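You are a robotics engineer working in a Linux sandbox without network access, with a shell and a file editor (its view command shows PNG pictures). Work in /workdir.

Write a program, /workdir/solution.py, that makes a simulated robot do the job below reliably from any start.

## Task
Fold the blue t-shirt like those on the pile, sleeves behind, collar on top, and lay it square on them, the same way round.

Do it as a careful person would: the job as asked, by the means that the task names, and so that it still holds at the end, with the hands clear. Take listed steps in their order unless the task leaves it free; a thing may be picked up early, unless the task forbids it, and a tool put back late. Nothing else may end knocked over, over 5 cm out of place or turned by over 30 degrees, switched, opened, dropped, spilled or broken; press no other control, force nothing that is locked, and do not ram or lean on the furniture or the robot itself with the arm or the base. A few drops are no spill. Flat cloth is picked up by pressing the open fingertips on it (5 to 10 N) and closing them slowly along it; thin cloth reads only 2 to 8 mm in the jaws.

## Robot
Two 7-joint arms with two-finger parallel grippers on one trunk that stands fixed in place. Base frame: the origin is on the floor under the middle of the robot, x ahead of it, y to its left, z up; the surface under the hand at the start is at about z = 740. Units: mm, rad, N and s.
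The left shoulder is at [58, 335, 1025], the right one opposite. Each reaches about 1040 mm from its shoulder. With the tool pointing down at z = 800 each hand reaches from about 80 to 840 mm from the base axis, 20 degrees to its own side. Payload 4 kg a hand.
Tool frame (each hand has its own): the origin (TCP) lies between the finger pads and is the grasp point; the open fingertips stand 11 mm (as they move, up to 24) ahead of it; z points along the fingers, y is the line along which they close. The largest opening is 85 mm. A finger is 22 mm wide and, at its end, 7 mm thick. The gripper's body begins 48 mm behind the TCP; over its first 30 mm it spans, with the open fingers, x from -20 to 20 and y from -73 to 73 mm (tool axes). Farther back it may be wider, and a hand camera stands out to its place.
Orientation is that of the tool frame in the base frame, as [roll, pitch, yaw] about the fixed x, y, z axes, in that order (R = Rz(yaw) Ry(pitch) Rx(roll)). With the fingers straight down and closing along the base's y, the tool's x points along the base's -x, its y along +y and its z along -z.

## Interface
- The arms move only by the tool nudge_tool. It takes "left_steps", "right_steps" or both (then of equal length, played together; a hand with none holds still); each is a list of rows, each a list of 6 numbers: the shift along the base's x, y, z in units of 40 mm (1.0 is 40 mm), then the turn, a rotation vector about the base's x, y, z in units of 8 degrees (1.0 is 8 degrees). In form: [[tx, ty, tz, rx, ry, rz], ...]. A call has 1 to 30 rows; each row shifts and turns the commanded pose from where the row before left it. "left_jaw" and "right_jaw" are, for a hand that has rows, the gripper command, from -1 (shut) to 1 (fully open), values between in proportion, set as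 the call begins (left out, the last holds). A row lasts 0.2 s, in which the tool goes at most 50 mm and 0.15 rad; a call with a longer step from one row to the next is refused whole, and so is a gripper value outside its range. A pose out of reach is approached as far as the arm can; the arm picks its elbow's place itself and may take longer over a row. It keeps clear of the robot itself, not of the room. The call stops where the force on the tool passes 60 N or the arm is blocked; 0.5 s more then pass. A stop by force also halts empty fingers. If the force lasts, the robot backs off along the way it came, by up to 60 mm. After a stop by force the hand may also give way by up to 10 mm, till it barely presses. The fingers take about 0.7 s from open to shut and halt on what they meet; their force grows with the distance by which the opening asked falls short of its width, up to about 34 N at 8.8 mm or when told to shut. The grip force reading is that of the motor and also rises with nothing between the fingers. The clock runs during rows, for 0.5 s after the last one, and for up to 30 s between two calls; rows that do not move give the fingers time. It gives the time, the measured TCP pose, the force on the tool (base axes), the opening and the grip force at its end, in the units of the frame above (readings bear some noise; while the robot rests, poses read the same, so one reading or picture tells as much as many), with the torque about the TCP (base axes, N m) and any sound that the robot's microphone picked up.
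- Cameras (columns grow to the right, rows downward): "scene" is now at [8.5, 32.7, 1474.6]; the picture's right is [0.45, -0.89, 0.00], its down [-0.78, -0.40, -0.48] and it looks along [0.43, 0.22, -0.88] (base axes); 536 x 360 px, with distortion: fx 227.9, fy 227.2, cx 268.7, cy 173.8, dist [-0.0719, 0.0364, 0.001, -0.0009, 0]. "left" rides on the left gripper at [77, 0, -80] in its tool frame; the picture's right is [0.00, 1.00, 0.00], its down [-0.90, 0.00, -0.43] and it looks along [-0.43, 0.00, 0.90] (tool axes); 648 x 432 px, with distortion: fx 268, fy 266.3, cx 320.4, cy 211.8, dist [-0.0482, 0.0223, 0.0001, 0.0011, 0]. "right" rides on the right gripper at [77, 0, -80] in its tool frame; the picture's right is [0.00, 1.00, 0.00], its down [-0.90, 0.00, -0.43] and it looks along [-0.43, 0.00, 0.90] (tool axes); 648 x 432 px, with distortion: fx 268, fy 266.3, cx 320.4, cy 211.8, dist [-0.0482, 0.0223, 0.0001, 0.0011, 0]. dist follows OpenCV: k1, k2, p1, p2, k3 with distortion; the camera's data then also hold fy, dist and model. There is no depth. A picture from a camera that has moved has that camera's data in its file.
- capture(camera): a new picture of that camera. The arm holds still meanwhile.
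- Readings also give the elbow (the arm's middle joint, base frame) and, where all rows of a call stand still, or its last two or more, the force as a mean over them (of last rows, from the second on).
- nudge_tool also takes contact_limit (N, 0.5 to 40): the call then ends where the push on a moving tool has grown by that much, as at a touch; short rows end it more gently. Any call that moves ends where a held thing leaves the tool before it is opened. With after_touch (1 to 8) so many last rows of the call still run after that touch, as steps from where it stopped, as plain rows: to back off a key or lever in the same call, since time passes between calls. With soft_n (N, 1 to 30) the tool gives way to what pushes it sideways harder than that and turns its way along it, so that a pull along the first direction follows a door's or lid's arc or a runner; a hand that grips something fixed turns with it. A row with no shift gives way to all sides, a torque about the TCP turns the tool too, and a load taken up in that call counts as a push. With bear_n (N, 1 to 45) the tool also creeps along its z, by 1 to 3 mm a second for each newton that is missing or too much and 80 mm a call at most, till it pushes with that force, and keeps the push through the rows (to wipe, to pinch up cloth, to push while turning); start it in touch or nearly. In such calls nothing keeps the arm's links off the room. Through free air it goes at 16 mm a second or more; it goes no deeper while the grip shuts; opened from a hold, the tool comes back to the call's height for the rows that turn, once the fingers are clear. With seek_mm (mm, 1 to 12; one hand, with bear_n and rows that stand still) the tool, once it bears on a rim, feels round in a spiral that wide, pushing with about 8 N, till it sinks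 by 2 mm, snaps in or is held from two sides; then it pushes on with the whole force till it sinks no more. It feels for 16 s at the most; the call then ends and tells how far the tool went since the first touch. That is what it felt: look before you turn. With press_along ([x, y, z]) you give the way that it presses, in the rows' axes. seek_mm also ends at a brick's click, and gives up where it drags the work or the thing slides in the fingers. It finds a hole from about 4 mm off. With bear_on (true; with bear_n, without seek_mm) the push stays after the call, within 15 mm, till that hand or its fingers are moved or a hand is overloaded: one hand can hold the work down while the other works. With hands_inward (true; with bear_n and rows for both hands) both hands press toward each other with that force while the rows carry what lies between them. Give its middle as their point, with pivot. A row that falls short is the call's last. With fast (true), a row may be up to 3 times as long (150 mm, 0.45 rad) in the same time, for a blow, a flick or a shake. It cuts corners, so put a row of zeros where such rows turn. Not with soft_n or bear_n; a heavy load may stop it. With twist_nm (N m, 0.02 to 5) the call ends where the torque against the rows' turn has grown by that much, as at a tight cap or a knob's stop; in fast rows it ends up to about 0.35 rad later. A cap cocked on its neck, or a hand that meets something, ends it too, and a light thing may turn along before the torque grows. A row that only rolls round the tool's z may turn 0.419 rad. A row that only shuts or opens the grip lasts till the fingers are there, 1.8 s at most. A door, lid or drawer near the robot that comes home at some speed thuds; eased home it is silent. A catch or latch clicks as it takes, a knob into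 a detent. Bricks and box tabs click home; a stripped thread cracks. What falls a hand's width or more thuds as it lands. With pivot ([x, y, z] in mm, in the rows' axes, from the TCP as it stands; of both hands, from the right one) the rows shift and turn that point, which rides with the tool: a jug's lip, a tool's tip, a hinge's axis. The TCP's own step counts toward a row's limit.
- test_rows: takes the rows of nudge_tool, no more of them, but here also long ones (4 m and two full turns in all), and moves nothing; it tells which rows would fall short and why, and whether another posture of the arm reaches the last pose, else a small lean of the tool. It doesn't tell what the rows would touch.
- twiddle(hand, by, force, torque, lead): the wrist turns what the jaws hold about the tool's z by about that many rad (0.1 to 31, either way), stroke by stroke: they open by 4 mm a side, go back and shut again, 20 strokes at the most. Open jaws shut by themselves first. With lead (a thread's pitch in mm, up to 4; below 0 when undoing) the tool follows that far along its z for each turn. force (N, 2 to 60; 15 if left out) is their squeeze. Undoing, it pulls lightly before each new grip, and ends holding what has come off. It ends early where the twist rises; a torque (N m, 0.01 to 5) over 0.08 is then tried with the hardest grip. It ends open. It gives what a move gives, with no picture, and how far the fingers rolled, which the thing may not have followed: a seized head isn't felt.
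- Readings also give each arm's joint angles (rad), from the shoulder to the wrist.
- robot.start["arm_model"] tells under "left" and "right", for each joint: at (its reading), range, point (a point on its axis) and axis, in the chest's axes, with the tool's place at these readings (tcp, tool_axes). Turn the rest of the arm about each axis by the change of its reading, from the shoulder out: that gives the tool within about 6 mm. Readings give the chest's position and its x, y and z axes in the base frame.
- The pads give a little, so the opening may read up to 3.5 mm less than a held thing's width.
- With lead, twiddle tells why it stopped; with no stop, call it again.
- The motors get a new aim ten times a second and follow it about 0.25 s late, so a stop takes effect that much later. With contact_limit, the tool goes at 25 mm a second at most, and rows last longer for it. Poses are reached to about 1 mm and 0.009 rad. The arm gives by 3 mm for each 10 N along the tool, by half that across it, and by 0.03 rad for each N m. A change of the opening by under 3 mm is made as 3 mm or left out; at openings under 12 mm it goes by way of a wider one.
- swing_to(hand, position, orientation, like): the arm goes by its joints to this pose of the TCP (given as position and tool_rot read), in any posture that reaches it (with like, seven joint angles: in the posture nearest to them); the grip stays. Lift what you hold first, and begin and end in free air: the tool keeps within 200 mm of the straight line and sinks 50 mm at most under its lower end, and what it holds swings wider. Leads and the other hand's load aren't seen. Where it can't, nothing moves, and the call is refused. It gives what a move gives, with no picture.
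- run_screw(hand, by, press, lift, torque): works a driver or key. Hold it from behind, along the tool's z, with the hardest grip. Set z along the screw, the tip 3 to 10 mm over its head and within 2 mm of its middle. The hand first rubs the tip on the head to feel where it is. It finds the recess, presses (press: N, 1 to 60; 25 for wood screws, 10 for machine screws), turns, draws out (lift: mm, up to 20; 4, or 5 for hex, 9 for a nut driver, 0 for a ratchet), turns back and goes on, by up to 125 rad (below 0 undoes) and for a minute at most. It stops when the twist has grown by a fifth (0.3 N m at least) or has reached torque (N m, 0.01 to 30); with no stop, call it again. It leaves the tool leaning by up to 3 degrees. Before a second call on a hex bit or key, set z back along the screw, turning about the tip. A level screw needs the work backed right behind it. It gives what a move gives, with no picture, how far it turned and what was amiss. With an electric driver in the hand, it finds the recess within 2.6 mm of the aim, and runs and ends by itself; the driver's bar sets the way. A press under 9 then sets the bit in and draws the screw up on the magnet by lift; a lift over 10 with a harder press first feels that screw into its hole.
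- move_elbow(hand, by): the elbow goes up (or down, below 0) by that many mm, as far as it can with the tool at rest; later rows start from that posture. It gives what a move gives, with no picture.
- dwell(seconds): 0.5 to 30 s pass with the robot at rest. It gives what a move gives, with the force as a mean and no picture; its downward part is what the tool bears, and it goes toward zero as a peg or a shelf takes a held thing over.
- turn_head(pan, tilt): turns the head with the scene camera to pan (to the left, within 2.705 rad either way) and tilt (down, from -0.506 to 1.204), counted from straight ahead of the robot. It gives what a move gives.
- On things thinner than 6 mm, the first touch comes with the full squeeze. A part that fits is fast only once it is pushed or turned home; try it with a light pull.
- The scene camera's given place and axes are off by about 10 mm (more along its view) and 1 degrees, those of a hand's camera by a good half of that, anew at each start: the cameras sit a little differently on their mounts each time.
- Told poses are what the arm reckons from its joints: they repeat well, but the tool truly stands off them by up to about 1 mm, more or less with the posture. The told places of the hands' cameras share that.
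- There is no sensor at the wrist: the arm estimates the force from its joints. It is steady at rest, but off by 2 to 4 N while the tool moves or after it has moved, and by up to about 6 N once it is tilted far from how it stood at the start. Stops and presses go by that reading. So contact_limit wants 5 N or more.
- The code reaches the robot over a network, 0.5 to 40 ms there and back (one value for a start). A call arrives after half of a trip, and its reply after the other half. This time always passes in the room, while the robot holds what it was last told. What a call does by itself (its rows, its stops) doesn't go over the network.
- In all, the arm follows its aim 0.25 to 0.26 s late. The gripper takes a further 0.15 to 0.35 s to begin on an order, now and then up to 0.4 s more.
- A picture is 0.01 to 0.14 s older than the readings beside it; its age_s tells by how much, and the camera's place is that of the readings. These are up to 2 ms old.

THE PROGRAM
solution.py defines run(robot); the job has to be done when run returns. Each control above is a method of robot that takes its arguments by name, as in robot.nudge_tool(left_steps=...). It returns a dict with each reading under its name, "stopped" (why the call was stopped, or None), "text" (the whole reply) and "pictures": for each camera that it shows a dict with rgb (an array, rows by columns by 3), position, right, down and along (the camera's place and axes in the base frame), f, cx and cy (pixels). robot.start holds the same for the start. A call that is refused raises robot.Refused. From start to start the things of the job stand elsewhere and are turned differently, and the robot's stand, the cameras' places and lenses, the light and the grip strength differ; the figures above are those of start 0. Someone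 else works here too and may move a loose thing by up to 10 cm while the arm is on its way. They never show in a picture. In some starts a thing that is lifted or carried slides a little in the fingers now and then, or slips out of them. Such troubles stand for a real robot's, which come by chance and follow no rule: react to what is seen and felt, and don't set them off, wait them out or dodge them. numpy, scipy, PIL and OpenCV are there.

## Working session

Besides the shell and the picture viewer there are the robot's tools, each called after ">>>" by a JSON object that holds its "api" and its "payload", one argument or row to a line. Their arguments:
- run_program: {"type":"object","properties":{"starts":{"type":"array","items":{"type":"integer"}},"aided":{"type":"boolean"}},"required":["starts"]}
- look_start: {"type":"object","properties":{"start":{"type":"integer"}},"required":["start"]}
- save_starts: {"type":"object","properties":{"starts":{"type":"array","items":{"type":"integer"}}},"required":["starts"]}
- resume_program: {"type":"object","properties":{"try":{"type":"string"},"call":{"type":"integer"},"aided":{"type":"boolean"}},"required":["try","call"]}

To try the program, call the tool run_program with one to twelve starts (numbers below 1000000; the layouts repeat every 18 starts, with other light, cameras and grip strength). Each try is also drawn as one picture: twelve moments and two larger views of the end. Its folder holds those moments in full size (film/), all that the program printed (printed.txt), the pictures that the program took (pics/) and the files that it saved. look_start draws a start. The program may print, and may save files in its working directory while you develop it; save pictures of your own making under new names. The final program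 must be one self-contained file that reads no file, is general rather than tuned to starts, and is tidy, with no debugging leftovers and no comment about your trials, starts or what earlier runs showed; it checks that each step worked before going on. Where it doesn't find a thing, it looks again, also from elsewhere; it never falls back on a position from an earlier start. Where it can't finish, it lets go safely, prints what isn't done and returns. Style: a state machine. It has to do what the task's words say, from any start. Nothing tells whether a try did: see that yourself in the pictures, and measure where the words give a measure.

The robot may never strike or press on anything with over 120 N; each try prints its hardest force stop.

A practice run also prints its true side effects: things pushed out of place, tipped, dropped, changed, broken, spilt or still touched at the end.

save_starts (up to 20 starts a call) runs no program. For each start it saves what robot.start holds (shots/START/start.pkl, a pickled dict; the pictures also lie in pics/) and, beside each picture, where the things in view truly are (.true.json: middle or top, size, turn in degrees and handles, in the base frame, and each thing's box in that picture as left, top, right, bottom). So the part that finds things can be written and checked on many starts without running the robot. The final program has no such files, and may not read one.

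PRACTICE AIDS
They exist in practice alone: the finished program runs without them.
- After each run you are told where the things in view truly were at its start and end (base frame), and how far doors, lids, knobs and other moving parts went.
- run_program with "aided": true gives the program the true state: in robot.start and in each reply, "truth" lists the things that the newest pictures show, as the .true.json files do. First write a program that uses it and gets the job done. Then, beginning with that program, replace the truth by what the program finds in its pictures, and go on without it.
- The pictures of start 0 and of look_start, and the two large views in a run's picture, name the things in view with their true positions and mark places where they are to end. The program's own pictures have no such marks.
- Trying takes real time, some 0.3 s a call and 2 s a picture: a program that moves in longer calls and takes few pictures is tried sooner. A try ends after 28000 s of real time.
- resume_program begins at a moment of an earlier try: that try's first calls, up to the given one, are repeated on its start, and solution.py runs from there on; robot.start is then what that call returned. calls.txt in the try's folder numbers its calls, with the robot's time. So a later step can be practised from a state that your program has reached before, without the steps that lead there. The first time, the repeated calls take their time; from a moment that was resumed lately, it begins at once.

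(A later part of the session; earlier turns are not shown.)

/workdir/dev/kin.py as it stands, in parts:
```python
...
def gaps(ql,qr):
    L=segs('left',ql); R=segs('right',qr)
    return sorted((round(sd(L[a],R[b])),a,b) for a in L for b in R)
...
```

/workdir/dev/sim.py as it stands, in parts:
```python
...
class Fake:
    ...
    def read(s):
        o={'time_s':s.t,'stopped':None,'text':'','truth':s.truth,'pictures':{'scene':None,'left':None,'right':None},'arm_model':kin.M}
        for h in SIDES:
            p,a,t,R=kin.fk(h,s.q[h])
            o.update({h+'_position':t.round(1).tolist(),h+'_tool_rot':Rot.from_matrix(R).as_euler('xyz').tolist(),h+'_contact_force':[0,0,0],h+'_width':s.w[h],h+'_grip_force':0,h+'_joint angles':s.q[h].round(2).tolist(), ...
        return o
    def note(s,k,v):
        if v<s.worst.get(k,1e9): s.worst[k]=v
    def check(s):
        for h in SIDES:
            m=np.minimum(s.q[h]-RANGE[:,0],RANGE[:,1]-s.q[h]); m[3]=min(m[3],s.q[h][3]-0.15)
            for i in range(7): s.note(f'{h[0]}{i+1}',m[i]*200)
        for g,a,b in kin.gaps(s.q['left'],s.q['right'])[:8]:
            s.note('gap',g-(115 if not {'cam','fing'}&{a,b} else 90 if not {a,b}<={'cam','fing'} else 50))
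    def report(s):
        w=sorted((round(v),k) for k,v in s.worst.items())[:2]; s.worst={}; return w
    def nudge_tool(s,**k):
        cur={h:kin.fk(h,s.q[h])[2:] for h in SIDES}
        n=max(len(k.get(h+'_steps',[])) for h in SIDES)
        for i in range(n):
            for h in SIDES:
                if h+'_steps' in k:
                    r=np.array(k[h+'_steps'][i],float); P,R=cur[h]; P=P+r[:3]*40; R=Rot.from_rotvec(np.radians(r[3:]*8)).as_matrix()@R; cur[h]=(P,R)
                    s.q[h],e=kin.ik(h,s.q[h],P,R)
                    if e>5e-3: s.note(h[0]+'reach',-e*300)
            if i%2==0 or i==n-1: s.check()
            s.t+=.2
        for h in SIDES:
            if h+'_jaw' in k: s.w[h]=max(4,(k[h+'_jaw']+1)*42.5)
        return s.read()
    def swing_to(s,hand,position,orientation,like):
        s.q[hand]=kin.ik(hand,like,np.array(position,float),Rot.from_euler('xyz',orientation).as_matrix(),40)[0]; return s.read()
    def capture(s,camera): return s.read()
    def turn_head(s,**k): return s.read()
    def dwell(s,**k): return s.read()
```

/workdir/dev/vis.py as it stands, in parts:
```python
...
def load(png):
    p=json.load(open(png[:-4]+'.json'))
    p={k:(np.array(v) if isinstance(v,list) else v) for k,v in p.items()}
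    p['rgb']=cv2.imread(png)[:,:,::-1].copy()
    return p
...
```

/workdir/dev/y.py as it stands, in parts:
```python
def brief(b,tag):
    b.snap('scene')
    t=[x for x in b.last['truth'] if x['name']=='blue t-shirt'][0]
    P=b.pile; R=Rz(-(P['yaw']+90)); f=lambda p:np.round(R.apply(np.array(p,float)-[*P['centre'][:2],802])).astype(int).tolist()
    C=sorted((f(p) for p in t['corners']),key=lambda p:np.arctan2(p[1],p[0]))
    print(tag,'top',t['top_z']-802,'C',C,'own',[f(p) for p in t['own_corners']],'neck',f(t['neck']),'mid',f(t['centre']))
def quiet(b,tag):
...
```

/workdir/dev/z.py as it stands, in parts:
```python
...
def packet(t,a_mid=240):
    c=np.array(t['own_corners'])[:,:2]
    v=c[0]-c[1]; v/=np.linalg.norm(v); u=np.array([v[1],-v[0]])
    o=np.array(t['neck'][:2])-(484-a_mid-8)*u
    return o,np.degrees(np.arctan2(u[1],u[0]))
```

View /tmp/a.png

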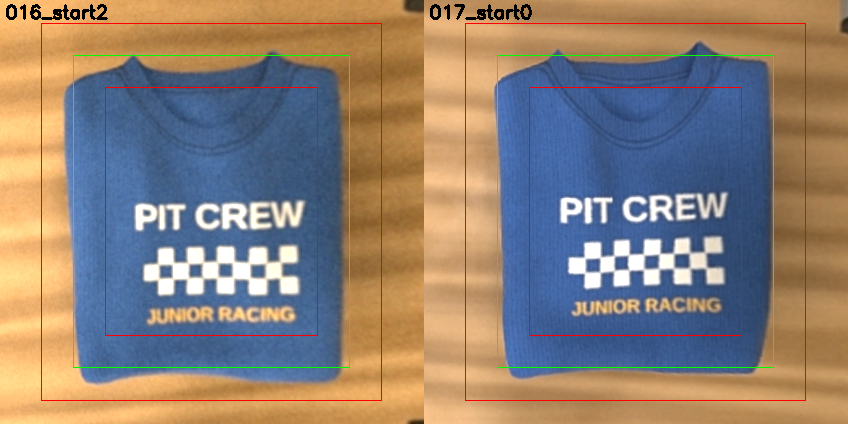

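```bash
cd /workdir; grep -l test_rows runs/*/solution.py; grep -n -i -m6 "test\|would\|short" runs/007_start14/printed.txt | cut -c1-600; grep -h "!!" runs/010*/printed.txt | cut -c1-300 | sort | uniq | head -8; python3 -c "
import pickle
s=pickle.load(open('shots/0/start.pkl','rb')); print(s.keys()); import numpy as np
for k,v in s['arm_model']['left'].items(): print(k,np.round(v,2).tolist())
print({k:(v if k!='rgb' else v.shape) for k,v in s['pictures']['right'].items()})"
```

```text
6:up t 7.3 [[0.0, 1.0, -105.0], [-1.0, -0.0, -132.0]] None ['right hand out of reach, approached as far as the arm can: row 4 (row 4: joint 6, 7 at its end (1 is at the shoulder); short by 27.0 mm and 0.0 rad)', "left joints allow a turn about the tool's z of: [2.793, -5.411]", "right joints allow a turn about the tool's z of: [6.283, 0.0]"]
8:over t 8.4 [[-91.0, 445.0, -93.0], [-79.0, 471.0, -124.0]] None ['right hand out of reach, approached as far as the arm can: row 2 (row 2: joint 6, 7 at its end (1 is at the shoulder); short by 29.0 mm and 0.0 rad)', "left joints allow a turn about the tool's z of: [2.793, -5.236]", "right joints allow a turn about the tool's z of: [6.283, 0.0]"]
10:down t 11.3 [[44.0, 124.0, 20.0], [55.0, 157.0, 12.0]] None ['right hand out of reach, approached as far as the arm can: row 12 (row 12: joint 6, 7 at its end (1 is at the shoulder); short by 27.0 mm and 0.0 rad)', "left joints allow a turn about the tool's z of: [3.316, -5.061]", "right joints allow a turn about the tool's z of: [6.283, 0.0]"]
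12:wide t 12.0 [[-54.0, -35.0, -66.0], [-37.0, 124.0, -87.0]] None ['right hand out of reach, approached as far as the arm can: row 1 (row 1: joint 6, 7 at its end (1 is at the shoulder); short by 25.0 mm and 0.0 rad)', "left joints allow a turn about the tool's z of: [3.142, -5.061]", "right joints allow a turn about the tool's z of: [6.283, 0.0]"]
30:in t 39.9 [[-0.0, 47.0, 33.0], [-1.0, -52.0, 39.0]] None ['right hand out of reach, approached as far as the arm can: row 1 (row 1: joint 6, 7 at its end (1 is at the shoulder); short by 9.0 mm and 0.0 rad)', "left joints allow a turn about the tool's z of: [2.443, -5.934]", "right joints allow a turn about the tool's z of: [6.283, 0.0]"]
32:up t 41.9 [[-0.0, -1.0, 0.0], [-2.0, -5.0, -17.0]] None ['right hand out of reach, approached as far as the arm can: row 7 (row 7: joint 6, 7 at its end (1 is at the shoulder); short by 18.0 mm and 0.0 rad)', "left joints allow a turn about the tool's z of: [2.967, -5.236]", "right joints allow a turn about the tool's z of: [6.283, 0.0]"]
   !! ['left hand out of reach, approached as far as the arm can: row 1 (row 1: joint 4 at its end (1 is at the shoulder); short by 22.0 mm and 0.035 rad)', 'right hand out of reach, approached as far as the arm can: row 1 (row 1: joint 4 at its end (1 is at the shoulder); short by 22.0 mm and 0.035
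   !! ['left hand out of reach, approached as far as the arm can: row 1 (row 1: joint 4 at its end (1 is at the shoulder); short by 23.0 mm and 0.035 rad)', 'right hand out of reach, approached as far as the arm can: row 1 (row 1: joint 4 at its end (1 is at the shoulder); short by 22.0 mm and 0.017
   !! ['left hand out of reach, approached as far as the arm can: row 1 (row 1: joint 4 at its end (1 is at the shoulder); short by 23.0 mm and 0.035 rad)', 'right hand out of reach, approached as far as the arm can: row 1 (row 1: joint 4 at its end (1 is at the shoulder); short by 22.0 mm and 0.035
   !! ['left hand out of reach, approached as far as the arm can: row 1 (row 1: joint 4 at its end (1 is at the shoulder); short by 23.0 mm and 0.035 rad)']
   !! ['left hand out of reach, approached as far as the arm can: row 1 (row 1: joint 4 at its end (1 is at the shoulder); short by 24.0 mm and 0.035 rad)']
   !! ['left hand out of reach, approached as far as the arm can: row 1 (row 1: the arm would meet the other arm; short by 46.0 mm and 0.052 rad)']
   !! ['left hand out of reach, approached as far as the arm can: row 1 (row 1: the arm would meet the other arm; short by 5.0 mm and 0.0 rad)']
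   !! ['left hand out of reach, approached as far as the arm can: row 10 (row 10: the arm would meet the other arm; short by 24.0 mm and 0.035 rad)']
dict_keys(['stopped', 'text', 'time_s', 'left_position', 'left_tool_rot', 'left_contact_force', 'left_torque', 'left_width', 'left_grip_force', 'left_joint angles', 'left_elbow', 'right_position', 'right_tool_rot', 'right_contact_force', 'right_torque', 'right_width', 'right_grip_force', 'right_joint angles', 'right_elbow', 'chest position', 'chest axes', 'head pan, tilt', 'pictures', 'arm_model'])
at [-0.47, 0.48, -1.03, 1.49, 0.41, 1.4, 2.57]
range [[-3.05, 3.05], [-2.2, 2.2], [-3.05, 3.05], [0.03, 2.53], [-3.05, 3.05], [-2.04, 2.04], [-3.05, 3.05]]
point [[60.0, 330.0, -128.4], [57.6, 334.8, 0.0], [141.8, 384.4, 186.4], [226.1, 423.3, 375.3], [395.7, 306.2, 343.4], [483.2, 249.2, 325.9], [483.1, 249.0, 158.4]]
axis [[0.0, 0.0, -1.0], [-0.45, 0.89, 0.0], [0.41, 0.21, 0.89], [0.44, 0.8, -0.4], [0.83, -0.54, -0.17], [0.54, 0.84, -0.0], [-0.0, -0.0, -1.0]]Traceback (most recent call last):
  File "<string>", line 4, in <module>
    for k,v in s['arm_model']['left'].items(): print(k,np.round(v,2).tolist())
                                                       ~~~~~~~~^^^^^
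    return _wrapfunc(a, 'round', decimals=decimals, out=out)
    return _wrapit(obj, method, *args, **kwds)
    result = getattr(arr, method)(*args, **kwds)
numpy._core._exceptions._UFuncOutputCastingError: Cannot cast ufunc 'multiply' output from dtype('float64') to dtype('bool') with casting rule 'same_kind'
```

```bash
cd /workdir/dev; cat > scan.py <<'E'
import numpy as np, kin, itertools, sys
from scipy.spatial.transform import Rotation as Rot
from multiprocessing import Pool
DOWN=Rot.from_euler('xyz',[np.pi,0,np.pi]); R_=lambda a,d:Rot.from_euler(a,d,degrees=True)
RANGE=np.array(kin.M['left']['range'])
GOOD={'left':[-0.15,0.55,-0.6,1.45,0.3,1.3,2.6],'right':[-0.1,0.58,-0.55,1.45,0.3,1.3,2.6]}
PILES=[(412,-420,2),(386,-466,0),(477,-385,-8),(484,-431,13),(410,-413,-5),(505,-531,-20),(493,-512,25),(393,-487,2),(543,-484,24),(434,-402,-10),(400,-375,5),(405,-545,-21),(425,-389,8),(435,-309,-7),(403,-443,-7),(495,-353,-17),(387,-291,-13),(512,-338,26)]
def rot(yaw,spin=0,pitch=0,roll=0): return R_('z',yaw)*R_('x',-roll)*R_('y',-pitch)*R_('z',spin)*DOWN
def pt(F,a,c,z): return np.r_[F[0],F[1],0]+R_('z',F[2]).apply([a,c,z])
def margins(q):
    out={}
    for h in q:
        m=np.minimum(q[h]-RANGE[:,0],RANGE[:,1]-q[h]); m[3]=min(m[3],q[h][3]-0.15)
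        i=m.argmin(); out[f'{h[0]}{i+1}']=m[i]*200
    out['gap']=min(g-(115 if not {'cam','fing'}&{a,b} else 90 if not {a,b}<={'cam','fing'} else 50) for g,a,b in kin.gaps(q['left'],q['right'])[:10])
    return out
def play(q,wps):
    q={h:np.array(v) for h,v in q.items()}; worst=[]
    for name,w in wps:
        cur={h:kin.fk(h,q[h])[2:] for h in w}
        rv={h:(w[h][1]*Rot.from_matrix(cur[h][1]).inv()).as_rotvec() for h in w}
        n=max(max(1,int(np.linalg.norm(w[h][0]-cur[h][0])/60),int(np.linalg.norm(rv[h])/0.2)) for h in w)
        for s in np.arange(1,n+1)/n:
            for h in w:
                q[h],e=kin.ik(h,q[h],cur[h][0]+s*(w[h][0]-cur[h][0]),Rot.from_rotvec(s*rv[h]).as_matrix()@cur[h][1])
                if e>5e-3: worst.append((-round(e*300)-10,name,h[0]+'reach'))
            worst+=[(round(v),name,k) for k,v in margins(q).items()]
    return q,sorted(worst)
def zpath(pk,pile,p0=12,pL=12,pR=12,TL=70,TR=25,EL=60,ER=38,ss=0):
    def pose(F,da,c,z,tl,tr,pl,pr,dz=0):
        o={}
        for h,a,t,p,sp,s in (('left',22,tl,pl,0,-.5),('right',207,tr,pr,-180,.5)):
            q=rot(F[2],sp,p,t); o[h]=(pt(F,a+da,c,z+s*dz)-q.apply([0,0,24]),q)
        return o
    P=lambda c,H,e=0:pose(pile,-116,c+12*(1-e),802+H,TL+e*(EL-TL),TR+e*(ER-TR),pL,pR,15*(1-e))
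    w=[('spin',{'left':(np.array([450,380,1020.]),rot(0)),'right':(np.array([500,-150,1050.]),rot(-100))}),
       ('look',{'right':(pt(pk,130+50,0,1090),rot(pk[2],-180,12))}),
       ('over',pose(pk,0,110,900,0,0,p0,p0)),('pinch',pose(pk,0,110,746,0,0,p0,p0)),
       ('lift',pose(pk,0,95,800,0,0,p0,p0)),('lift2',pose(pk,0,-20,950,30,0,p0,p0)),('up',pose(pk,0,-140,1090,65,0,p0,p0,15)),
       ('come',P(130,310)),('touch',P(80,256)),('drag',P(-92,250)),('drop',P(-92,195)),('b1',P(-45,152)),('b2',P(22,88,.2)),('b3',P(62,53,.7)),('end',P(88,22,1)),('away',P(118,50,1)),('away2',P(168,150,.6))]
    return w
def q0():
    return {h:kin.ik(h,GOOD[h],np.array([500,y,1000.]),DOWN.as_matrix(),40)[0] for h,y in (('left',230),('right',-230))}
Q0=q0()
def canon(pile): return (390,max(70,pile[1]+425),-22)
def job(a):
    pile,k=a; q,w=play(Q0,zpath(canon(pile),pile,**k)); 
    seen=set(); o=[]
    for v,n,kk in w:
        if kk not in seen: seen.add(kk); o.append((v,n,kk))
    return o[:3]
if __name__=='__main__':
    with Pool(2) as p:
        for i,r in enumerate(p.map(job,[(P,{}) for P in PILES])): print(i,PILES[i],r)
E
time python3 scan.py
```

```text
0 (412, -420, 2) [(-6, 'look', 'l7'), (47, 'over', 'gap'), (69, 'away2', 'l4')]
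1 (386, -466, 0) [(-6, 'look', 'l7'), (33, 'touch', 'gap'), (76, 'pinch', 'l4')]
2 (477, -385, -8) [(-6, 'look', 'l7'), (47, 'over', 'gap'), (75, 'come', 'r6')]
3 (484, -431, 13) [(-16, 'drag', 'l7'), (47, 'over', 'gap'), (76, 'pinch', 'l4')]
4 (410, -413, -5) [(-6, 'look', 'l7'), (47, 'over', 'gap'), (76, 'pinch', 'l4')]
5 (505, -531, -20) [(-6, 'look', 'l7'), (47, 'over', 'gap'), (72, 'come', 'r6')]
6 (493, -512, 25) [(-455, 'away2', 'l7'), (-19, 'drag', 'lreach'), (9, 'drag', 'gap')]
7 (393, -487, 2) [(-6, 'look', 'l7'), (31, 'touch', 'gap'), (76, 'pinch', 'l4')]
8 (543, -484, 24) [(-180, 'drag', 'l7'), (36, 'away', 'gap'), (76, 'pinch', 'l4')]
9 (434, -402, -10) [(-6, 'look', 'l7'), (47, 'over', 'gap'), (76, 'pinch', 'l4')]
10 (400, -375, 5) [(-6, 'look', 'l7'), (37, 'drag', 'gap'), (39, 'away2', 'l4')]
11 (405, -545, -21) [(-6, 'look', 'l7'), (47, 'over', 'gap'), (76, 'pinch', 'l4')]
12 (425, -389, 8) [(-6, 'look', 'l7'), (47, 'over', 'gap'), (53, 'away2', 'l4')]
13 (435, -309, -7) [(-6, 'look', 'l7'), (9, 'over', 'r4'), (50, 'over', 'gap')]
14 (403, -443, -7) [(-6, 'look', 'l7'), (47, 'over', 'gap'), (76, 'pinch', 'l4')]
15 (495, -353, -17) [(-6, 'look', 'l7'), (31, 'come', 'r6'), (47, 'over', 'gap')]
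16 (387, -291, -13) [(-391, 'b1', 'r4'), (-70, 'drag', 'gap'), (-23, 'end', 'l7')]
17 (512, -338, 26) [(-6, 'look', 'l7'), (8, 'away', 'gap'), (68, 'away2', 'l4')]
real	0m3.287s
user	0m5.232s
sys	0m0.130s
```

```bash
cd /workdir/dev; sed -i "s/('spin',{'left':(np.array(\[450,380,1020.\]),rot(0))/('spin',{'left':(np.array([480,330,1020.]),rot(40))/" scan.py
cat > scan2.py <<'E'
from scan import *
import scan
def job2(a):
    pile,pk,k=a; q,w=play(Q0,zpath(pk,pile,**k)); return w[0]
if __name__=='__main__':
  with Pool(2) as p:
    for i in (1,3,5,6,7,8,11,15,17):
        P=PILES[i]; ks=[dict(pL=pl,pR=pr,TL=tl,TR=tr,EL=min(tl,el),ER=er) for pl in (-12,0,12) for pr in (0,12) for tl,el in ((55,55),(70,60),(82,70)) for tr,er in ((10,25),(25,38))]
        r=p.map(job2,[(P,canon(P),k) for k in ks])
        o=sorted(zip(r,[tuple(k.values()) for k in ks]),reverse=True)
        print(i,P,sum(x[0][0]>25 for x in o),[(x[0][0],x[0][2],x[1][:4]) for x in o[:7]])
E
time python3 scan2.py
```

```text
1 (386, -466, 0) 13 [(26, 'l7', (12, 12, 82, 25)), (26, 'l7', (12, 12, 82, 10)), (26, 'l7', (12, 12, 55, 25)), (26, 'l7', (0, 12, 70, 25)), (26, 'l7', (0, 12, 70, 10)), (26, 'l7', (0, 12, 55, 25)), (26, 'l7', (0, 12, 55, 10))]
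3 (484, -431, 13) 20 [(26, 'l7', (12, 12, 82, 25)), (26, 'l7', (12, 12, 82, 10)), (26, 'l7', (12, 12, 55, 25)), (26, 'l7', (12, 12, 55, 10)), (26, 'l7', (12, 0, 82, 25)), (26, 'l7', (12, 0, 82, 10)), (26, 'l7', (0, 12, 82, 25))]
5 (505, -531, -20) 0 [(9, 'l7', (12, 12, 70, 25)), (9, 'l7', (12, 12, 70, 10)), (-25, 'r6', (12, 0, 70, 10)), (-36, 'l7', (0, 12, 82, 25)), (-36, 'l7', (0, 12, 82, 10)), (-36, 'l7', (0, 0, 82, 10)), (-42, 'l7', (12, 12, 82, 25))]
6 (493, -512, 25) 0 [(-7, 'l7', (-12, 12, 82, 25)), (-7, 'l7', (-12, 12, 82, 10)), (-7, 'l7', (-12, 0, 82, 25)), (-7, 'l7', (-12, 0, 82, 10)), (-11, 'l7', (0, 12, 82, 25)), (-11, 'l7', (0, 12, 82, 10)), (-11, 'l7', (0, 0, 82, 25))]
7 (393, -487, 2) 8 [(26, 'l7', (12, 12, 82, 25)), (26, 'l7', (12, 12, 82, 10)), (26, 'l7', (0, 12, 70, 25)), (26, 'l7', (0, 12, 70, 10)), (26, 'l7', (0, 12, 55, 25)), (26, 'l7', (0, 12, 55, 10)), (26, 'l7', (0, 0, 70, 25))]
8 (543, -484, 24) 0 [(6, 'l7', (0, 12, 82, 25)), (6, 'l7', (0, 12, 82, 10)), (6, 'l7', (0, 0, 82, 25)), (6, 'l7', (0, 0, 82, 10)), (-5, 'l7', (-12, 12, 70, 25)), (-5, 'l7', (-12, 12, 70, 10)), (-5, 'l7', (-12, 0, 70, 25))]
11 (405, -545, -21) 4 [(26, 'l7', (12, 12, 55, 25)), (26, 'l7', (12, 12, 55, 10)), (26, 'l7', (12, 0, 55, 25)), (26, 'l7', (12, 0, 55, 10)), (17, 'l7', (12, 12, 70, 25)), (17, 'l7', (12, 12, 70, 10)), (17, 'l7', (12, 0, 70, 25))]
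15 (495, -353, -17) 0 [(25, 'l7', (12, 12, 55, 25)), (25, 'l7', (12, 12, 55, 10)), (24, 'l7', (0, 12, 55, 25)), (24, 'l7', (0, 12, 55, 10)), (17, 'l7', (-12, 12, 55, 10)), (1, 'l7', (12, 12, 70, 25)), (1, 'l7', (12, 12, 70, 10))]
17 (512, -338, 26) 0 [(17, 'l7', (12, 12, 82, 10)), (17, 'l7', (12, 12, 55, 10)), (17, 'l7', (12, 0, 82, 10)), (17, 'l7', (0, 12, 82, 25)), (17, 'l7', (0, 12, 82, 10)), (17, 'l7', (0, 12, 70, 10)), (17, 'l7', (0, 12, 55, 10))]
real	0m45.863s
user	1m22.188s
sys	0m0.101s
```

```bash
cd /workdir/dev; python3 - <<'E'
s=open('scan.py').read()
s=s.replace("(('left',22,tl,pl,0,-.5)","(('left',22,tl,pl,180,-.5)").replace("rot(40))","rot(110))")
s=s.replace("pose(pk,0,110,900,0,0,p0,p0)","pose(pk,0,110,900,r0,s0,p0,p1)").replace("pose(pk,0,110,746,0,0,p0,p0)","pose(pk,0,110,746,r0,s0,p0,p1)").replace("800,0,0,p0,p0","800,r0,s0,p0,p1").replace("30,0,p0,p0","30,0,p0,p1").replace("65,0,p0,p0","65,0,p0,p1").replace("ss=0","p1=12,r0=0,s0=0")
s=s.replace("def canon(pile): return (390,max(70,pile[1]+425),-22)","def canon(pile): return (370,max(70,pile[1]+425),-22)")
s=s.replace("[(P,{}) for","[(P,dict(p0=18,p1=12,pL=14,pR=10)) for")
open('scan.py','w').write(s)
E
python3 scan.py
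```

```text
0 (412, -420, 2) [(24, 'away', 'gap'), (40, 'pinch', 'l4'), (102, 'come', 'r6')]
1 (386, -466, 0) [(24, 'away', 'gap'), (40, 'pinch', 'l4'), (93, 'b3', 'r4')]
2 (477, -385, -8) [(24, 'away', 'gap'), (40, 'pinch', 'l4'), (65, 'come', 'r6')]
3 (484, -431, 13) [(24, 'away', 'gap'), (40, 'pinch', 'l4'), (103, 'look', 'r6')]
4 (410, -413, -5) [(24, 'away', 'gap'), (40, 'pinch', 'l4'), (90, 'come', 'r6')]
5 (505, -531, -20) [(24, 'away', 'gap'), (40, 'pinch', 'l4'), (58, 'come', 'r6')]
6 (493, -512, 25) [(-365, 'away2', 'l4'), (-24, 'drag', 'lreach'), (-6, 'b1', 'gap')]
7 (393, -487, 2) [(24, 'away', 'gap'), (40, 'pinch', 'l4'), (88, 'b3', 'r4')]
8 (543, -484, 24) [(12, 'drag', 'l4'), (24, 'away', 'gap'), (103, 'look', 'r6')]
9 (434, -402, -10) [(24, 'away', 'gap'), (40, 'pinch', 'l4'), (75, 'come', 'r6')]
10 (400, -375, 5) [(24, 'away', 'gap'), (38, 'away2', 'l4'), (95, 'come', 'r6')]
11 (405, -545, -21) [(24, 'away', 'gap'), (40, 'pinch', 'l4'), (95, 'come', 'r6')]
12 (425, -389, 8) [(24, 'away', 'gap'), (40, 'pinch', 'l4'), (103, 'come', 'r6')]
13 (435, -309, -7) [(24, 'away', 'gap'), (30, 'pinch', 'l4'), (52, 'come', 'r6')]
14 (403, -443, -7) [(24, 'away', 'gap'), (40, 'pinch', 'l4'), (95, 'come', 'r6')]
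15 (495, -353, -17) [(17, 'come', 'r6'), (24, 'away', 'gap'), (39, 'pinch', 'l4')]
16 (387, -291, -13) [(14, 'over', 'r4'), (22, 'over', 'gap'), (28, 'pinch', 'l4')]
17 (512, -338, 26) [(6, 'away', 'gap'), (36, 'pinch', 'l4'), (97, 'look', 'r6')]
```

```bash
mkdir -p /workdir/src; cd /workdir/src; cat > a_head.py <<'E'
"""Folds the blue t-shirt and lays it on the pile.

The shirt is pinched across its middle, lifted and laid down with the hem
half underneath.  It is then pinched along its left fold line, lifted, and laid
on the pile in a Z, which turns first the right and then the left side under.

Lengths are in mm and angles in degrees, unless a name says otherwise.
"""
from collections import namedtuple

import cv2
import numpy as np
from scipy.optimize import least_squares
from scipy.spatial.transform import Rotation

# The robot.
HANDS = ("left", "right")
SIDE = {"left": 1, "right": -1}
SHOULDER = {"left": np.array([58, 335, 1025]), "right": np.array([58, -335, 1025])}
EASY_JOINTS_RAD = np.array([-0.12, 0.56, -0.58, 1.45, 0.3, 1.3, 2.6])
FINGERS_DOWN = Rotation.from_euler("xyz", [180, 0, 180], degrees=True)
WRIST_TO_TIP = 333.5
ARM_SPAN = 708
FULL_OPENING = 85
TABLE_Z = 740

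Pose = namedtuple("Pose", "position rotation")


class Trouble(Exception):
    """A step did not work out."""


def turn(axis, angle):
    return Rotation.from_euler(axis, angle, degrees=True)


class Frame(namedtuple("Frame", "x y yaw")):
    """Where a garment lies: `along` runs toward its collar, `across` to the left of that."""

    def axes(self):
        c, s = np.cos(np.radians(self.yaw)), np.sin(np.radians(self.yaw))
        return np.array([[c, s], [-s, c]])

    def to_base(self, local):
        return np.asarray(local) @ self.axes() + [self.x, self.y]

    def to_local(self, xy):
        return (np.asarray(xy) - [self.x, self.y]) @ self.axes().T

    def point(self, along, across, z):
        return np.append(self.to_base([along, across]), z)

    def shifted(self, along):
        return Frame(*self.to_base([along, 0]), self.yaw)

    def distance(self, other):
        """How far apart the two frames put a point 150 mm from the origin, at most."""
        return np.hypot(self.x - other.x, self.y - other.y) + 150 * abs(np.radians(self.yaw - other.yaw))

    def hand(self, spin=0, pitch=0, roll=0):
        """Fingers down and spun, then leaned toward the collar (pitch) and to the right (roll)."""
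        return turn("z", self.yaw) * turn("x", -roll) * turn("y", -pitch) * turn("z", spin) * FINGERS_DOWN


BASE = Frame(0, 0, 0)


def tips_at(point, rotation, opening=0):
    """The tool pose that puts the fingertips at the point."""
    ahead = np.interp(opening, [15, 35, 46, 60, 72, 85], [24, 22.8, 21.4, 18.8, 15.5, 11])
    return Pose(point - rotation.apply([0, 0, ahead]), rotation)


def edge_at(point, rotation, opening=0):
    """As tips_at, but raised so that the lowest edge of leaning fingertips is at the point's height."""
    return tips_at(point + [0, 0, 11 * abs(rotation.as_matrix()[2, 0])], rotation, opening)


def camera_above(frame, z, spin):
    """The tool pose from which a hand camera looks straight down on the frame's origin."""
    rotation = frame.hand(spin, pitch=-12 * np.cos(np.radians(spin)))
    return Pose(frame.point(0, 0, z) - rotation.apply([77, 0, -80]), rotation)


E
cat > c_arms.py <<'E'
class Arms:
    """Moves the hands along paths; a path is a list of {hand: Pose}."""

    def __init__(self, robot):
        self.robot = robot
        self.readings = dict(robot.start)

    def call(self, name, **arguments):
        try:
            reply = getattr(self.robot, name)(**arguments)
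        except self.robot.Refused as refusal:
            raise Trouble(f"{name} was refused: {refusal}") from refusal
        self.readings.update(reply)
        return reply

    def pose(self, hand):
        return Pose(np.array(self.readings[hand + "_position"], float),
                    Rotation.from_euler("xyz", self.readings[hand + "_tool_rot"]))

    def width(self, hand):
        return self.readings[hand + "_width"]

    def look(self, camera):
        return View(self.call("capture", camera=camera)["pictures"][camera])

    def rows(self, path, step, step_rad=0.14):
        """The rows of nudge_tool for the path, by hand."""
        here = {hand: self.pose(hand) for hand in path[0]}
        rows = {hand: [] for hand in here}
        for goal in path:
            shift = {hand: goal[hand].position - here[hand].position for hand in here}
            spin = {hand: (goal[hand].rotation * here[hand].rotation.inv()).as_rotvec() for hand in here}
            count = int(max(max(np.linalg.norm(shift[hand]) / step, np.linalg.norm(spin[hand]) / step_rad)
                            for hand in here)) + 1
            for hand in here:
                row = np.append(shift[hand] / 40, np.degrees(spin[hand]) / 8) / count
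                rows[hand] += [row.tolist()] * count
            here = goal
        return rows

    def follow(self, path, step=48, opening=None, **options):
        """Plays the path at `step` mm a row and makes sure that the hands have arrived."""
        rows = self.rows(path, step)
        if opening is not None:
            options.update({hand + "_jaw": jaw(opening) for hand in rows})
        for first in range(0, len(next(iter(rows.values()))), 30):
            steps = {hand + "_steps": rows[hand][first:first + 30] for hand in rows}
            reply = self.call("nudge_tool", **steps, **options)
            if reply["stopped"]:
                raise Trouble(f"a move was stopped: {reply['stopped']}")
        for hand, goal in path[-1].items():
            miss = np.linalg.norm(self.pose(hand).position - goal.position)
            if miss > 15:
                raise Trouble(f"the {hand} hand fell {miss:.0f} mm short")

    def set_jaws(self, hands, opening, rise=0.0, count=1, **options):
        steps = {hand + "_steps": [[0, 0, rise / 40, 0, 0, 0]] * count for hand in hands}
        self.call("nudge_tool", **steps, **{hand + "_jaw": jaw(opening) for hand in hands}, **options)


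def jaw(opening):
    return 2 * opening / FULL_OPENING - 1


E
cat > d_paths.py <<'E'
# The folds.
CROSS_FOLD = 241          # from the hem
CROSS_GRIP = 152          # to each side of the middle
SIDE_FOLD = {"left": 117, "right": 107}   # to the left of the middle, for each hand
SIDE_GRIP = {"left": 24, "right": 205}    # from the cross fold, for each hand
SIDE_PITCH = {"left": 17, "right": 12}
FOLD_ON_PILE = -116       # where the cross fold goes, from the pile's middle
PINCH_OPENING = 50


def cross_grip(frame, along, height, across=CROSS_GRIP, pitch=0, opening=0):
    """Both hands side by side on a line across the shirt, their jaws closing lengthwise."""
    return {hand: edge_at(frame.point(along, SIDE[hand] * across, TABLE_Z + height),
                          frame.hand(90 * SIDE[hand], pitch), opening) for hand in HANDS}


def side_grip(packet, height, opening=0):
    """Both hands one behind the other on the left fold line, their jaws closing crosswise."""
    return {hand: edge_at(packet.point(SIDE_GRIP[hand], SIDE_FOLD[hand], TABLE_Z + height),
                          packet.hand(180, SIDE_PITCH[hand]), opening) for hand in HANDS}


def side_carry(frame, across, z, rolls, pitches=SIDE_PITCH, slope=0):
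    """Both hands holding the left fold line taut; the far one is higher by `slope`."""
    return {hand: tips_at(frame.point(SIDE_GRIP[hand] - 2 * SIDE[hand], across[hand], z - SIDE[hand] * slope / 2),
                          frame.hand(180, pitches[hand], rolls[hand])) for hand in HANDS}


def side_lift(packet):
    """Peels the packet off the table, moving right so that it is not dragged."""
    def at(right, height, roll, slope):
        across = {hand: SIDE_FOLD[hand] - right for hand in HANDS}
        return side_carry(packet, across, TABLE_Z + height, {"left": roll, "right": 0}, slope=slope)
    return [at(15, 60, 0, 0), at(130, 210, 30, 5), at(250, 350, 65, 15)]


class ZLay:
    """The paths that lay the hanging packet on the pile.

    Its lower end is trailed to the right over the pile, which turns the right
    side under.  The hands then go back to the left and down, spreading the top
    layer and tucking in the left side, which hangs below them.
    """

    def __init__(self, pile, top_z):
        self.frame, self.top_z = pile.shifted(FOLD_ON_PILE), top_z
        farthest = self.frame.point(SIDE_GRIP["left"], -72, top_z + 220) - SHOULDER["left"]
        bearing = np.degrees(np.arctan2(farthest[0], -farthest[1]))
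        self.pitch = float(np.clip(bearing - pile.yaw, 0, SIDE_PITCH["left"]))
        styles = [(roll, -88 + short) for short in range(0, 41, 5) for roll in (70, 78, 86)]
        for self.roll, self.reach in styles:
            if all(self.in_reach(self.at(self.reach, height)) for height in (250, 195)):
                break

    @staticmethod
    def in_reach(poses):
        return all(np.linalg.norm(pose.position + pose.rotation.apply([0, 0, 24 - WRIST_TO_TIP]) - SHOULDER[hand])
                   < ARM_SPAN for hand, pose in poses.items())

    def at(self, across, height, settled=0.0):
        """`settled` blends from the hands' attitude in the air (0) to that of the release (1)."""
        def blend(air, release):
            return air + settled * (release - air)
        return side_carry(self.frame,
                          {"left": across + blend(17, 8), "right": across + blend(8, -2)}, self.top_z + height,
                          {"left": blend(self.roll, 60), "right": blend(25, 38)},
                          {"left": blend(self.pitch, max(self.pitch, 12)), "right": blend(10, 8)}, blend(15, 0))

    def legs(self):
        """(mm a row, path) for each leg up to the release."""
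        return [(28, [self.at(130, 310), self.at(80, 256)]),
                (22, [self.at(self.reach, 250)]),
                (20, [self.at(self.reach, 195)]),
                (20, [self.at(-45, 152), self.at(22, 88, 0.25), self.at(62, 53, 0.7),
                      self.at(82, 28, 1), self.at(88, 22, 1)])]

    def retreat(self):
        return [self.at(118, 50, 1), self.at(165, 150, 0.5)]


E
cat > x_air.py <<'E'
class View:
    def __init__(s,p): pass
def truth_of(robot):
    T=robot.start['truth']; sh=[x for x in T if x['name']=='blue t-shirt'][0]
    c=np.array(sh['own_corners']); hem=((c[0]+c[1])/2)[:2]; u=np.array(sh['neck'])[:2]-hem
    p=max([x for x in T if x['name'].startswith('folded')],key=lambda x:x['centre'][2])
    return Frame(*hem,np.degrees(np.arctan2(u[1],u[0]))),Frame(*p['centre'][:2],p['yaw']+90)
def run(robot):
    shirt,pile=truth_of(robot); A=Arms(robot)
    def go(tag,path,**k):
        try: A.follow(path,**k)
        except Trouble as e: print(tag,e,[l[:230] for l in A.readings['text'].split('\n') if 'reach' in l])
        if hasattr(robot,'report'):
            w=robot.report()
            if w[0][0]<20: print(' ',tag,w[0],end='')
    A.call('turn_head',pan=-0.2,tilt=1.05)
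    for h in HANDS:
        if np.abs(np.array(A.readings[h+'_joint angles'])-EASY_JOINTS_RAD).max()>0.7:
            A.call('swing_to',hand=h,position=[500,230*SIDE[h],1000],orientation=[np.pi,0,np.pi],like=EASY_JOINTS_RAD.tolist())
    park={'left':Pose(np.array([520,400,1080]),BASE.hand(45)),'right':Pose(np.array([600,-330,1120]),BASE.hand(-45))}
    go('park',[park]); A.look('scene')
    go('touch',[{'right':tips_at(pile.point(0,0,840),pile.hand(-20))}],opening=0)
    r=A.call('nudge_tool',right_steps=[[0,0,-.125,0,0,0]]*16,contact_limit=8); print('touch',r['stopped'],r['right_position'],r['right_contact_force'])
    go('p0',[{'right':camera_above(pile,1180,0)}],opening=85); A.look('right')
    go('p1',[{'right':camera_above(pile,1180,-90)},{'right':camera_above(pile,1180,-180)}]); A.look('right')
    go('hover',[{'right':cross_grip(shirt,CROSS_FOLD,300)['right']}])
    go('hover',[cross_grip(shirt,CROSS_FOLD,200)]); A.look('left'); A.look('right')
    go('low',[cross_grip(shirt,CROSS_FOLD,45,opening=50)],opening=50); A.look('left'); A.look('right'); A.look('scene')
    pk=Frame(380,np.clip(pile.y+425,70,135),-22)
    go('up',[cross_grip(shirt,CROSS_FOLD,270),cross_grip(pk,290,265,pitch=25)],opening=0)
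    go('lay',[cross_grip(pk,275,220,pitch=25),cross_grip(pk,60,35,pitch=25),cross_grip(pk,15,22,pitch=25)])
    go('away',[cross_grip(pk,0,45,pitch=25),cross_grip(pk,60,200,across=185)],opening=35)
    go('look',[{'left':Pose(np.array([500,430,1020]),pk.hand(150)),'right':camera_above(pk.shifted(130),1130,-180)}],opening=85)
    go('over',[side_grip(pk,160)])
    z=ZLay(pile,802); print(round(z.pitch),z.roll,z.reach)
    if not hasattr(robot,'report'):
        path=[side_grip(pk,6)]+side_lift(pk)+[p for s,l in z.legs() for p in l]+z.retreat()
        rows=A.rows(path,1e4,9); r=robot.test_rows(**{h+'_steps':v for h,v in rows.items()}); print({k:v for k,v in r.items() if not k.startswith(('left_','right_','chest','head','truth','pict'))})
    go('pinch',[side_grip(pk,25,50)],opening=50)
    go('lift',side_lift(pk),opening=0); A.look('scene')
    for i,(s,l) in enumerate(z.legs()): go('leg%d'%i,l)
    go('ret',z.retreat(),opening=30)
    go('clear',[{'left':Pose(np.array([450,100,1000]),BASE.hand(170,0,20))}])
    go('final',[{'left':Pose(np.array([480,330,1050]),BASE.hand(110)),'right':camera_above(pile,1180,-180)}],opening=85)
E
cd ../dev; cat > ks2.py <<'E'
import sys
from sim import *
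src=''.join(open('/workdir/src/'+f).read() for f in sys.argv[1].split(','))
for k in (map(int,sys.argv[2].split(',')) if len(sys.argv)>2 else range(18)):
    ns={}; exec(src,ns); r=Fake(k); print('\n',k,end=' ')
    import builtins; ns['print']=lambda *a,**kw: None if a[0]=='touch' else builtins.print(*a,end=' ')
    ns['run'](r)
E
python3 ks2.py a_head.py,c_arms.py,d_paths.py,x_air.py
```

```text
 0   lay (16, 'l4')   away (10, 'l4')   over (10, 'gap') 16 70 -88 
 1   p0 (-37, 'r7')   p1 (-18, 'r7')   lay (19, 'l4')   away (12, 'l4')   over (10, 'gap') 15 70 -88   final (-60, 'l7') 
 2   lay (16, 'l4')   away (10, 'l4')   over (10, 'gap') 17 70 -88 
 3   p0 (-41, 'r7')   p1 (-20, 'r7')   lay (17, 'l4')   away (11, 'l4')   over (10, 'gap') 9 70 -88   clear (16, 'gap') 
 4   p0 (0, 'r7')   p1 (19, 'r7')   lay (17, 'l4')   away (11, 'l4')   over (10, 'gap') 17 70 -88 
 5   p0 (-7, 'r6')   p1 (1, 'r6')   lay (18, 'l4')   away (11, 'l4')   over (10, 'gap') 17 70 -88 
 6   p0 (-80, 'r7')   p1 (-59, 'r7')   lay (18, 'l4')   away (12, 'l4')   over (10, 'gap') 0 78 -88   clear (9, 'gap')   final (-63, 'l7') 
 7   p0 (-8, 'r7')   p1 (10, 'r7')   lay (17, 'l4')   away (11, 'l4')   over (10, 'gap') 13 70 -88 
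 8   p0 (-92, 'r7')   p1 (-70, 'r7')   lay (18, 'l4')   away (11, 'l4')   over (10, 'gap') 1 78 -88   clear (13, 'gap') 
 9   lay (19, 'l4')   away (12, 'l4')   over (10, 'gap') 17 70 -88 
 10   p0 (-6, 'r7')   p1 (12, 'r7')   lay (18, 'l4')   away (12, 'l4')   over (10, 'gap') 13 70 -88   clear (9, 'gap') 
 11   p0 (-14, 'r7')   p1 (6, 'r7')   lay (18, 'l4')   away (12, 'l4')   over (10, 'gap') 17 70 -88 
 12   p0 (-13, 'r7')   p1 (6, 'r7')   lay (18, 'l4')   away (12, 'l4')   over (10, 'gap') 11 70 -88   clear (7, 'gap') 
 13   lay (14, 'l4')   away (8, 'l4') 17 70 -88   clear (19, 'gap') 
 14   lay (18, 'l4')   away (11, 'l4')   over (10, 'gap') 17 70 -88 
 15   lay (18, 'l4')   away (11, 'l4')   over (10, 'gap') 17 70 -88 
 16   lay (13, 'l4')   away (8, 'l4')   over (-17, 'r4') 17 70 -88   clear (16, 'gap') 
 17   p0 (-44, 'r7')   p1 (-23, 'r7')   lay (16, 'l4')   away (10, 'l4')   over (8, 'gap') 1 70 -88   ret (19, 'gap')   clear (-24, 'gap') 
```

```bash
cd /workdir/src; python3 - <<'E'
s=open('a_head.py').read()
a=s.index('def camera_above')
s=s[:a]+'''def camera_above(frame, z, spin):
    """The tool pose from which a hand camera looks straight down on the frame's origin."""
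    rotation = turn("z", frame.yaw + spin) * turn("y", 12) * FINGERS_DOWN
    return Pose(frame.point(0, 0, z) - rotation.apply([77, 0, -80]), rotation)


'''
open('a_head.py','w').write(s)
s=open('x_air.py').read()
s=s.replace("pile.hand(-20)","pile.hand(-90)").replace("camera_above(pile,1180,0)","camera_above(pile,1150,-90)").replace("{'right':camera_above(pile,1180,-90)},{'right':camera_above(pile,1180,-180)}","{'right':camera_above(pile,1150,-180)},{'right':camera_above(pile,1150,-270)}")
s=s.replace("go('hover',[{'right':cross_grip(shirt,CROSS_FOLD,300)['right']}])","go('hover',[{'right':camera_above(pile,1150,-160)},{'right':cross_grip(shirt,CROSS_FOLD,260)['right']}])")
s=s.replace("Frame(380,np.clip(pile.y+425,70,135),-22)","Frame(392,np.clip(pile.y+425,70,120),-22)").replace("pitch=25","pitch=22").replace("side_grip(pk,160)","side_grip(pk,120)")
s=s.replace("Pose(np.array([450,100,1000]),BASE.hand(170,0,20))","Pose(np.array([420,120,950]),BASE.hand(180,15,25))").replace("Pose(np.array([480,330,1050]),BASE.hand(110))","Pose(np.array([500,330,1000]),BASE.hand(170))").replace("camera_above(pile,1180,-180)","camera_above(pile,1150,-180)")
s=s.replace("print(' ',tag,w[0],end='')","print(' ',tag,w[0],robot.pair if w[0][1]=='gap' else '',end='')")
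open('x_air.py','w').write(s)
s=open('../dev/sim.py').read()
s=s.replace("            s.note('gap',g-(115 if not {'cam','fing'}&{a,b} else 90 if not {a,b}<={'cam','fing'} else 50))","            v=g-(115 if not {'cam','fing'}&{a,b} else 90 if not {a,b}<={'cam','fing'} else 50)\n            if v<s.worst.get('gap',1e9): s.pair=a+'-'+b\n            s.note('gap',v)")
open('../dev/sim.py','w').write(s)
E
cd ../dev; python3 ks2.py a_head.py,c_arms.py,d_paths.py,x_air.py
```

```text
 0 16 70 -88 
 1 15 70 -88   leg0 (-30, 'l5')    leg1 (-76, 'l5')    leg2 (-71, 'l5')    leg3 (-56, 'l5')    ret (-27, 'l5')    clear (6, 'l5')  
 2 17 70 -88 
 3 9 70 -88 
 4 17 70 -88 
 5 17 70 -88 
 6 0 78 -88   clear (17, 'gap') cam-grip 
 7 13 70 -88 
 8 1 78 -88 
 9 17 70 -88 
 10 13 70 -88 
 11 17 70 -88 
 12 11 70 -88 
 13   over (7, 'gap') cam-grip 17 70 -88 
 14 17 70 -88 
 15 17 70 -88 
 16   over (7, 'gap') cam-grip 17 70 -88 
 17   over (10, 'gap') cam-grip 1 70 -88   ret (16, 'gap') fore-fore   clear (6, 'gap') cam-grip 
```

```bash
cd /workdir/src; python3 - <<'E'
s=open('x_air.py').read()
s=s.replace("        if hasattr(robot,'report'):\n            w=","        if tag in('pinch','leg1','leg3') and not hasattr(robot,'report'): print(tag,np.round(A.readings['left_joint angles'],1).tolist(),np.round(A.readings['right_joint angles'],1).tolist())\n        if hasattr(robot,'report'):\n            w=")
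s=s.replace("print({k:v for k,v in r.items() if not k.startswith(('left_','right_','chest','head','truth','pict'))})","print(list(r)[:6],r['text'][:300])")
open('x_air.py','w').write(s)
E
cat a_head.py c_arms.py d_paths.py x_air.py > ../solution.py
```

```text
(no output)
```

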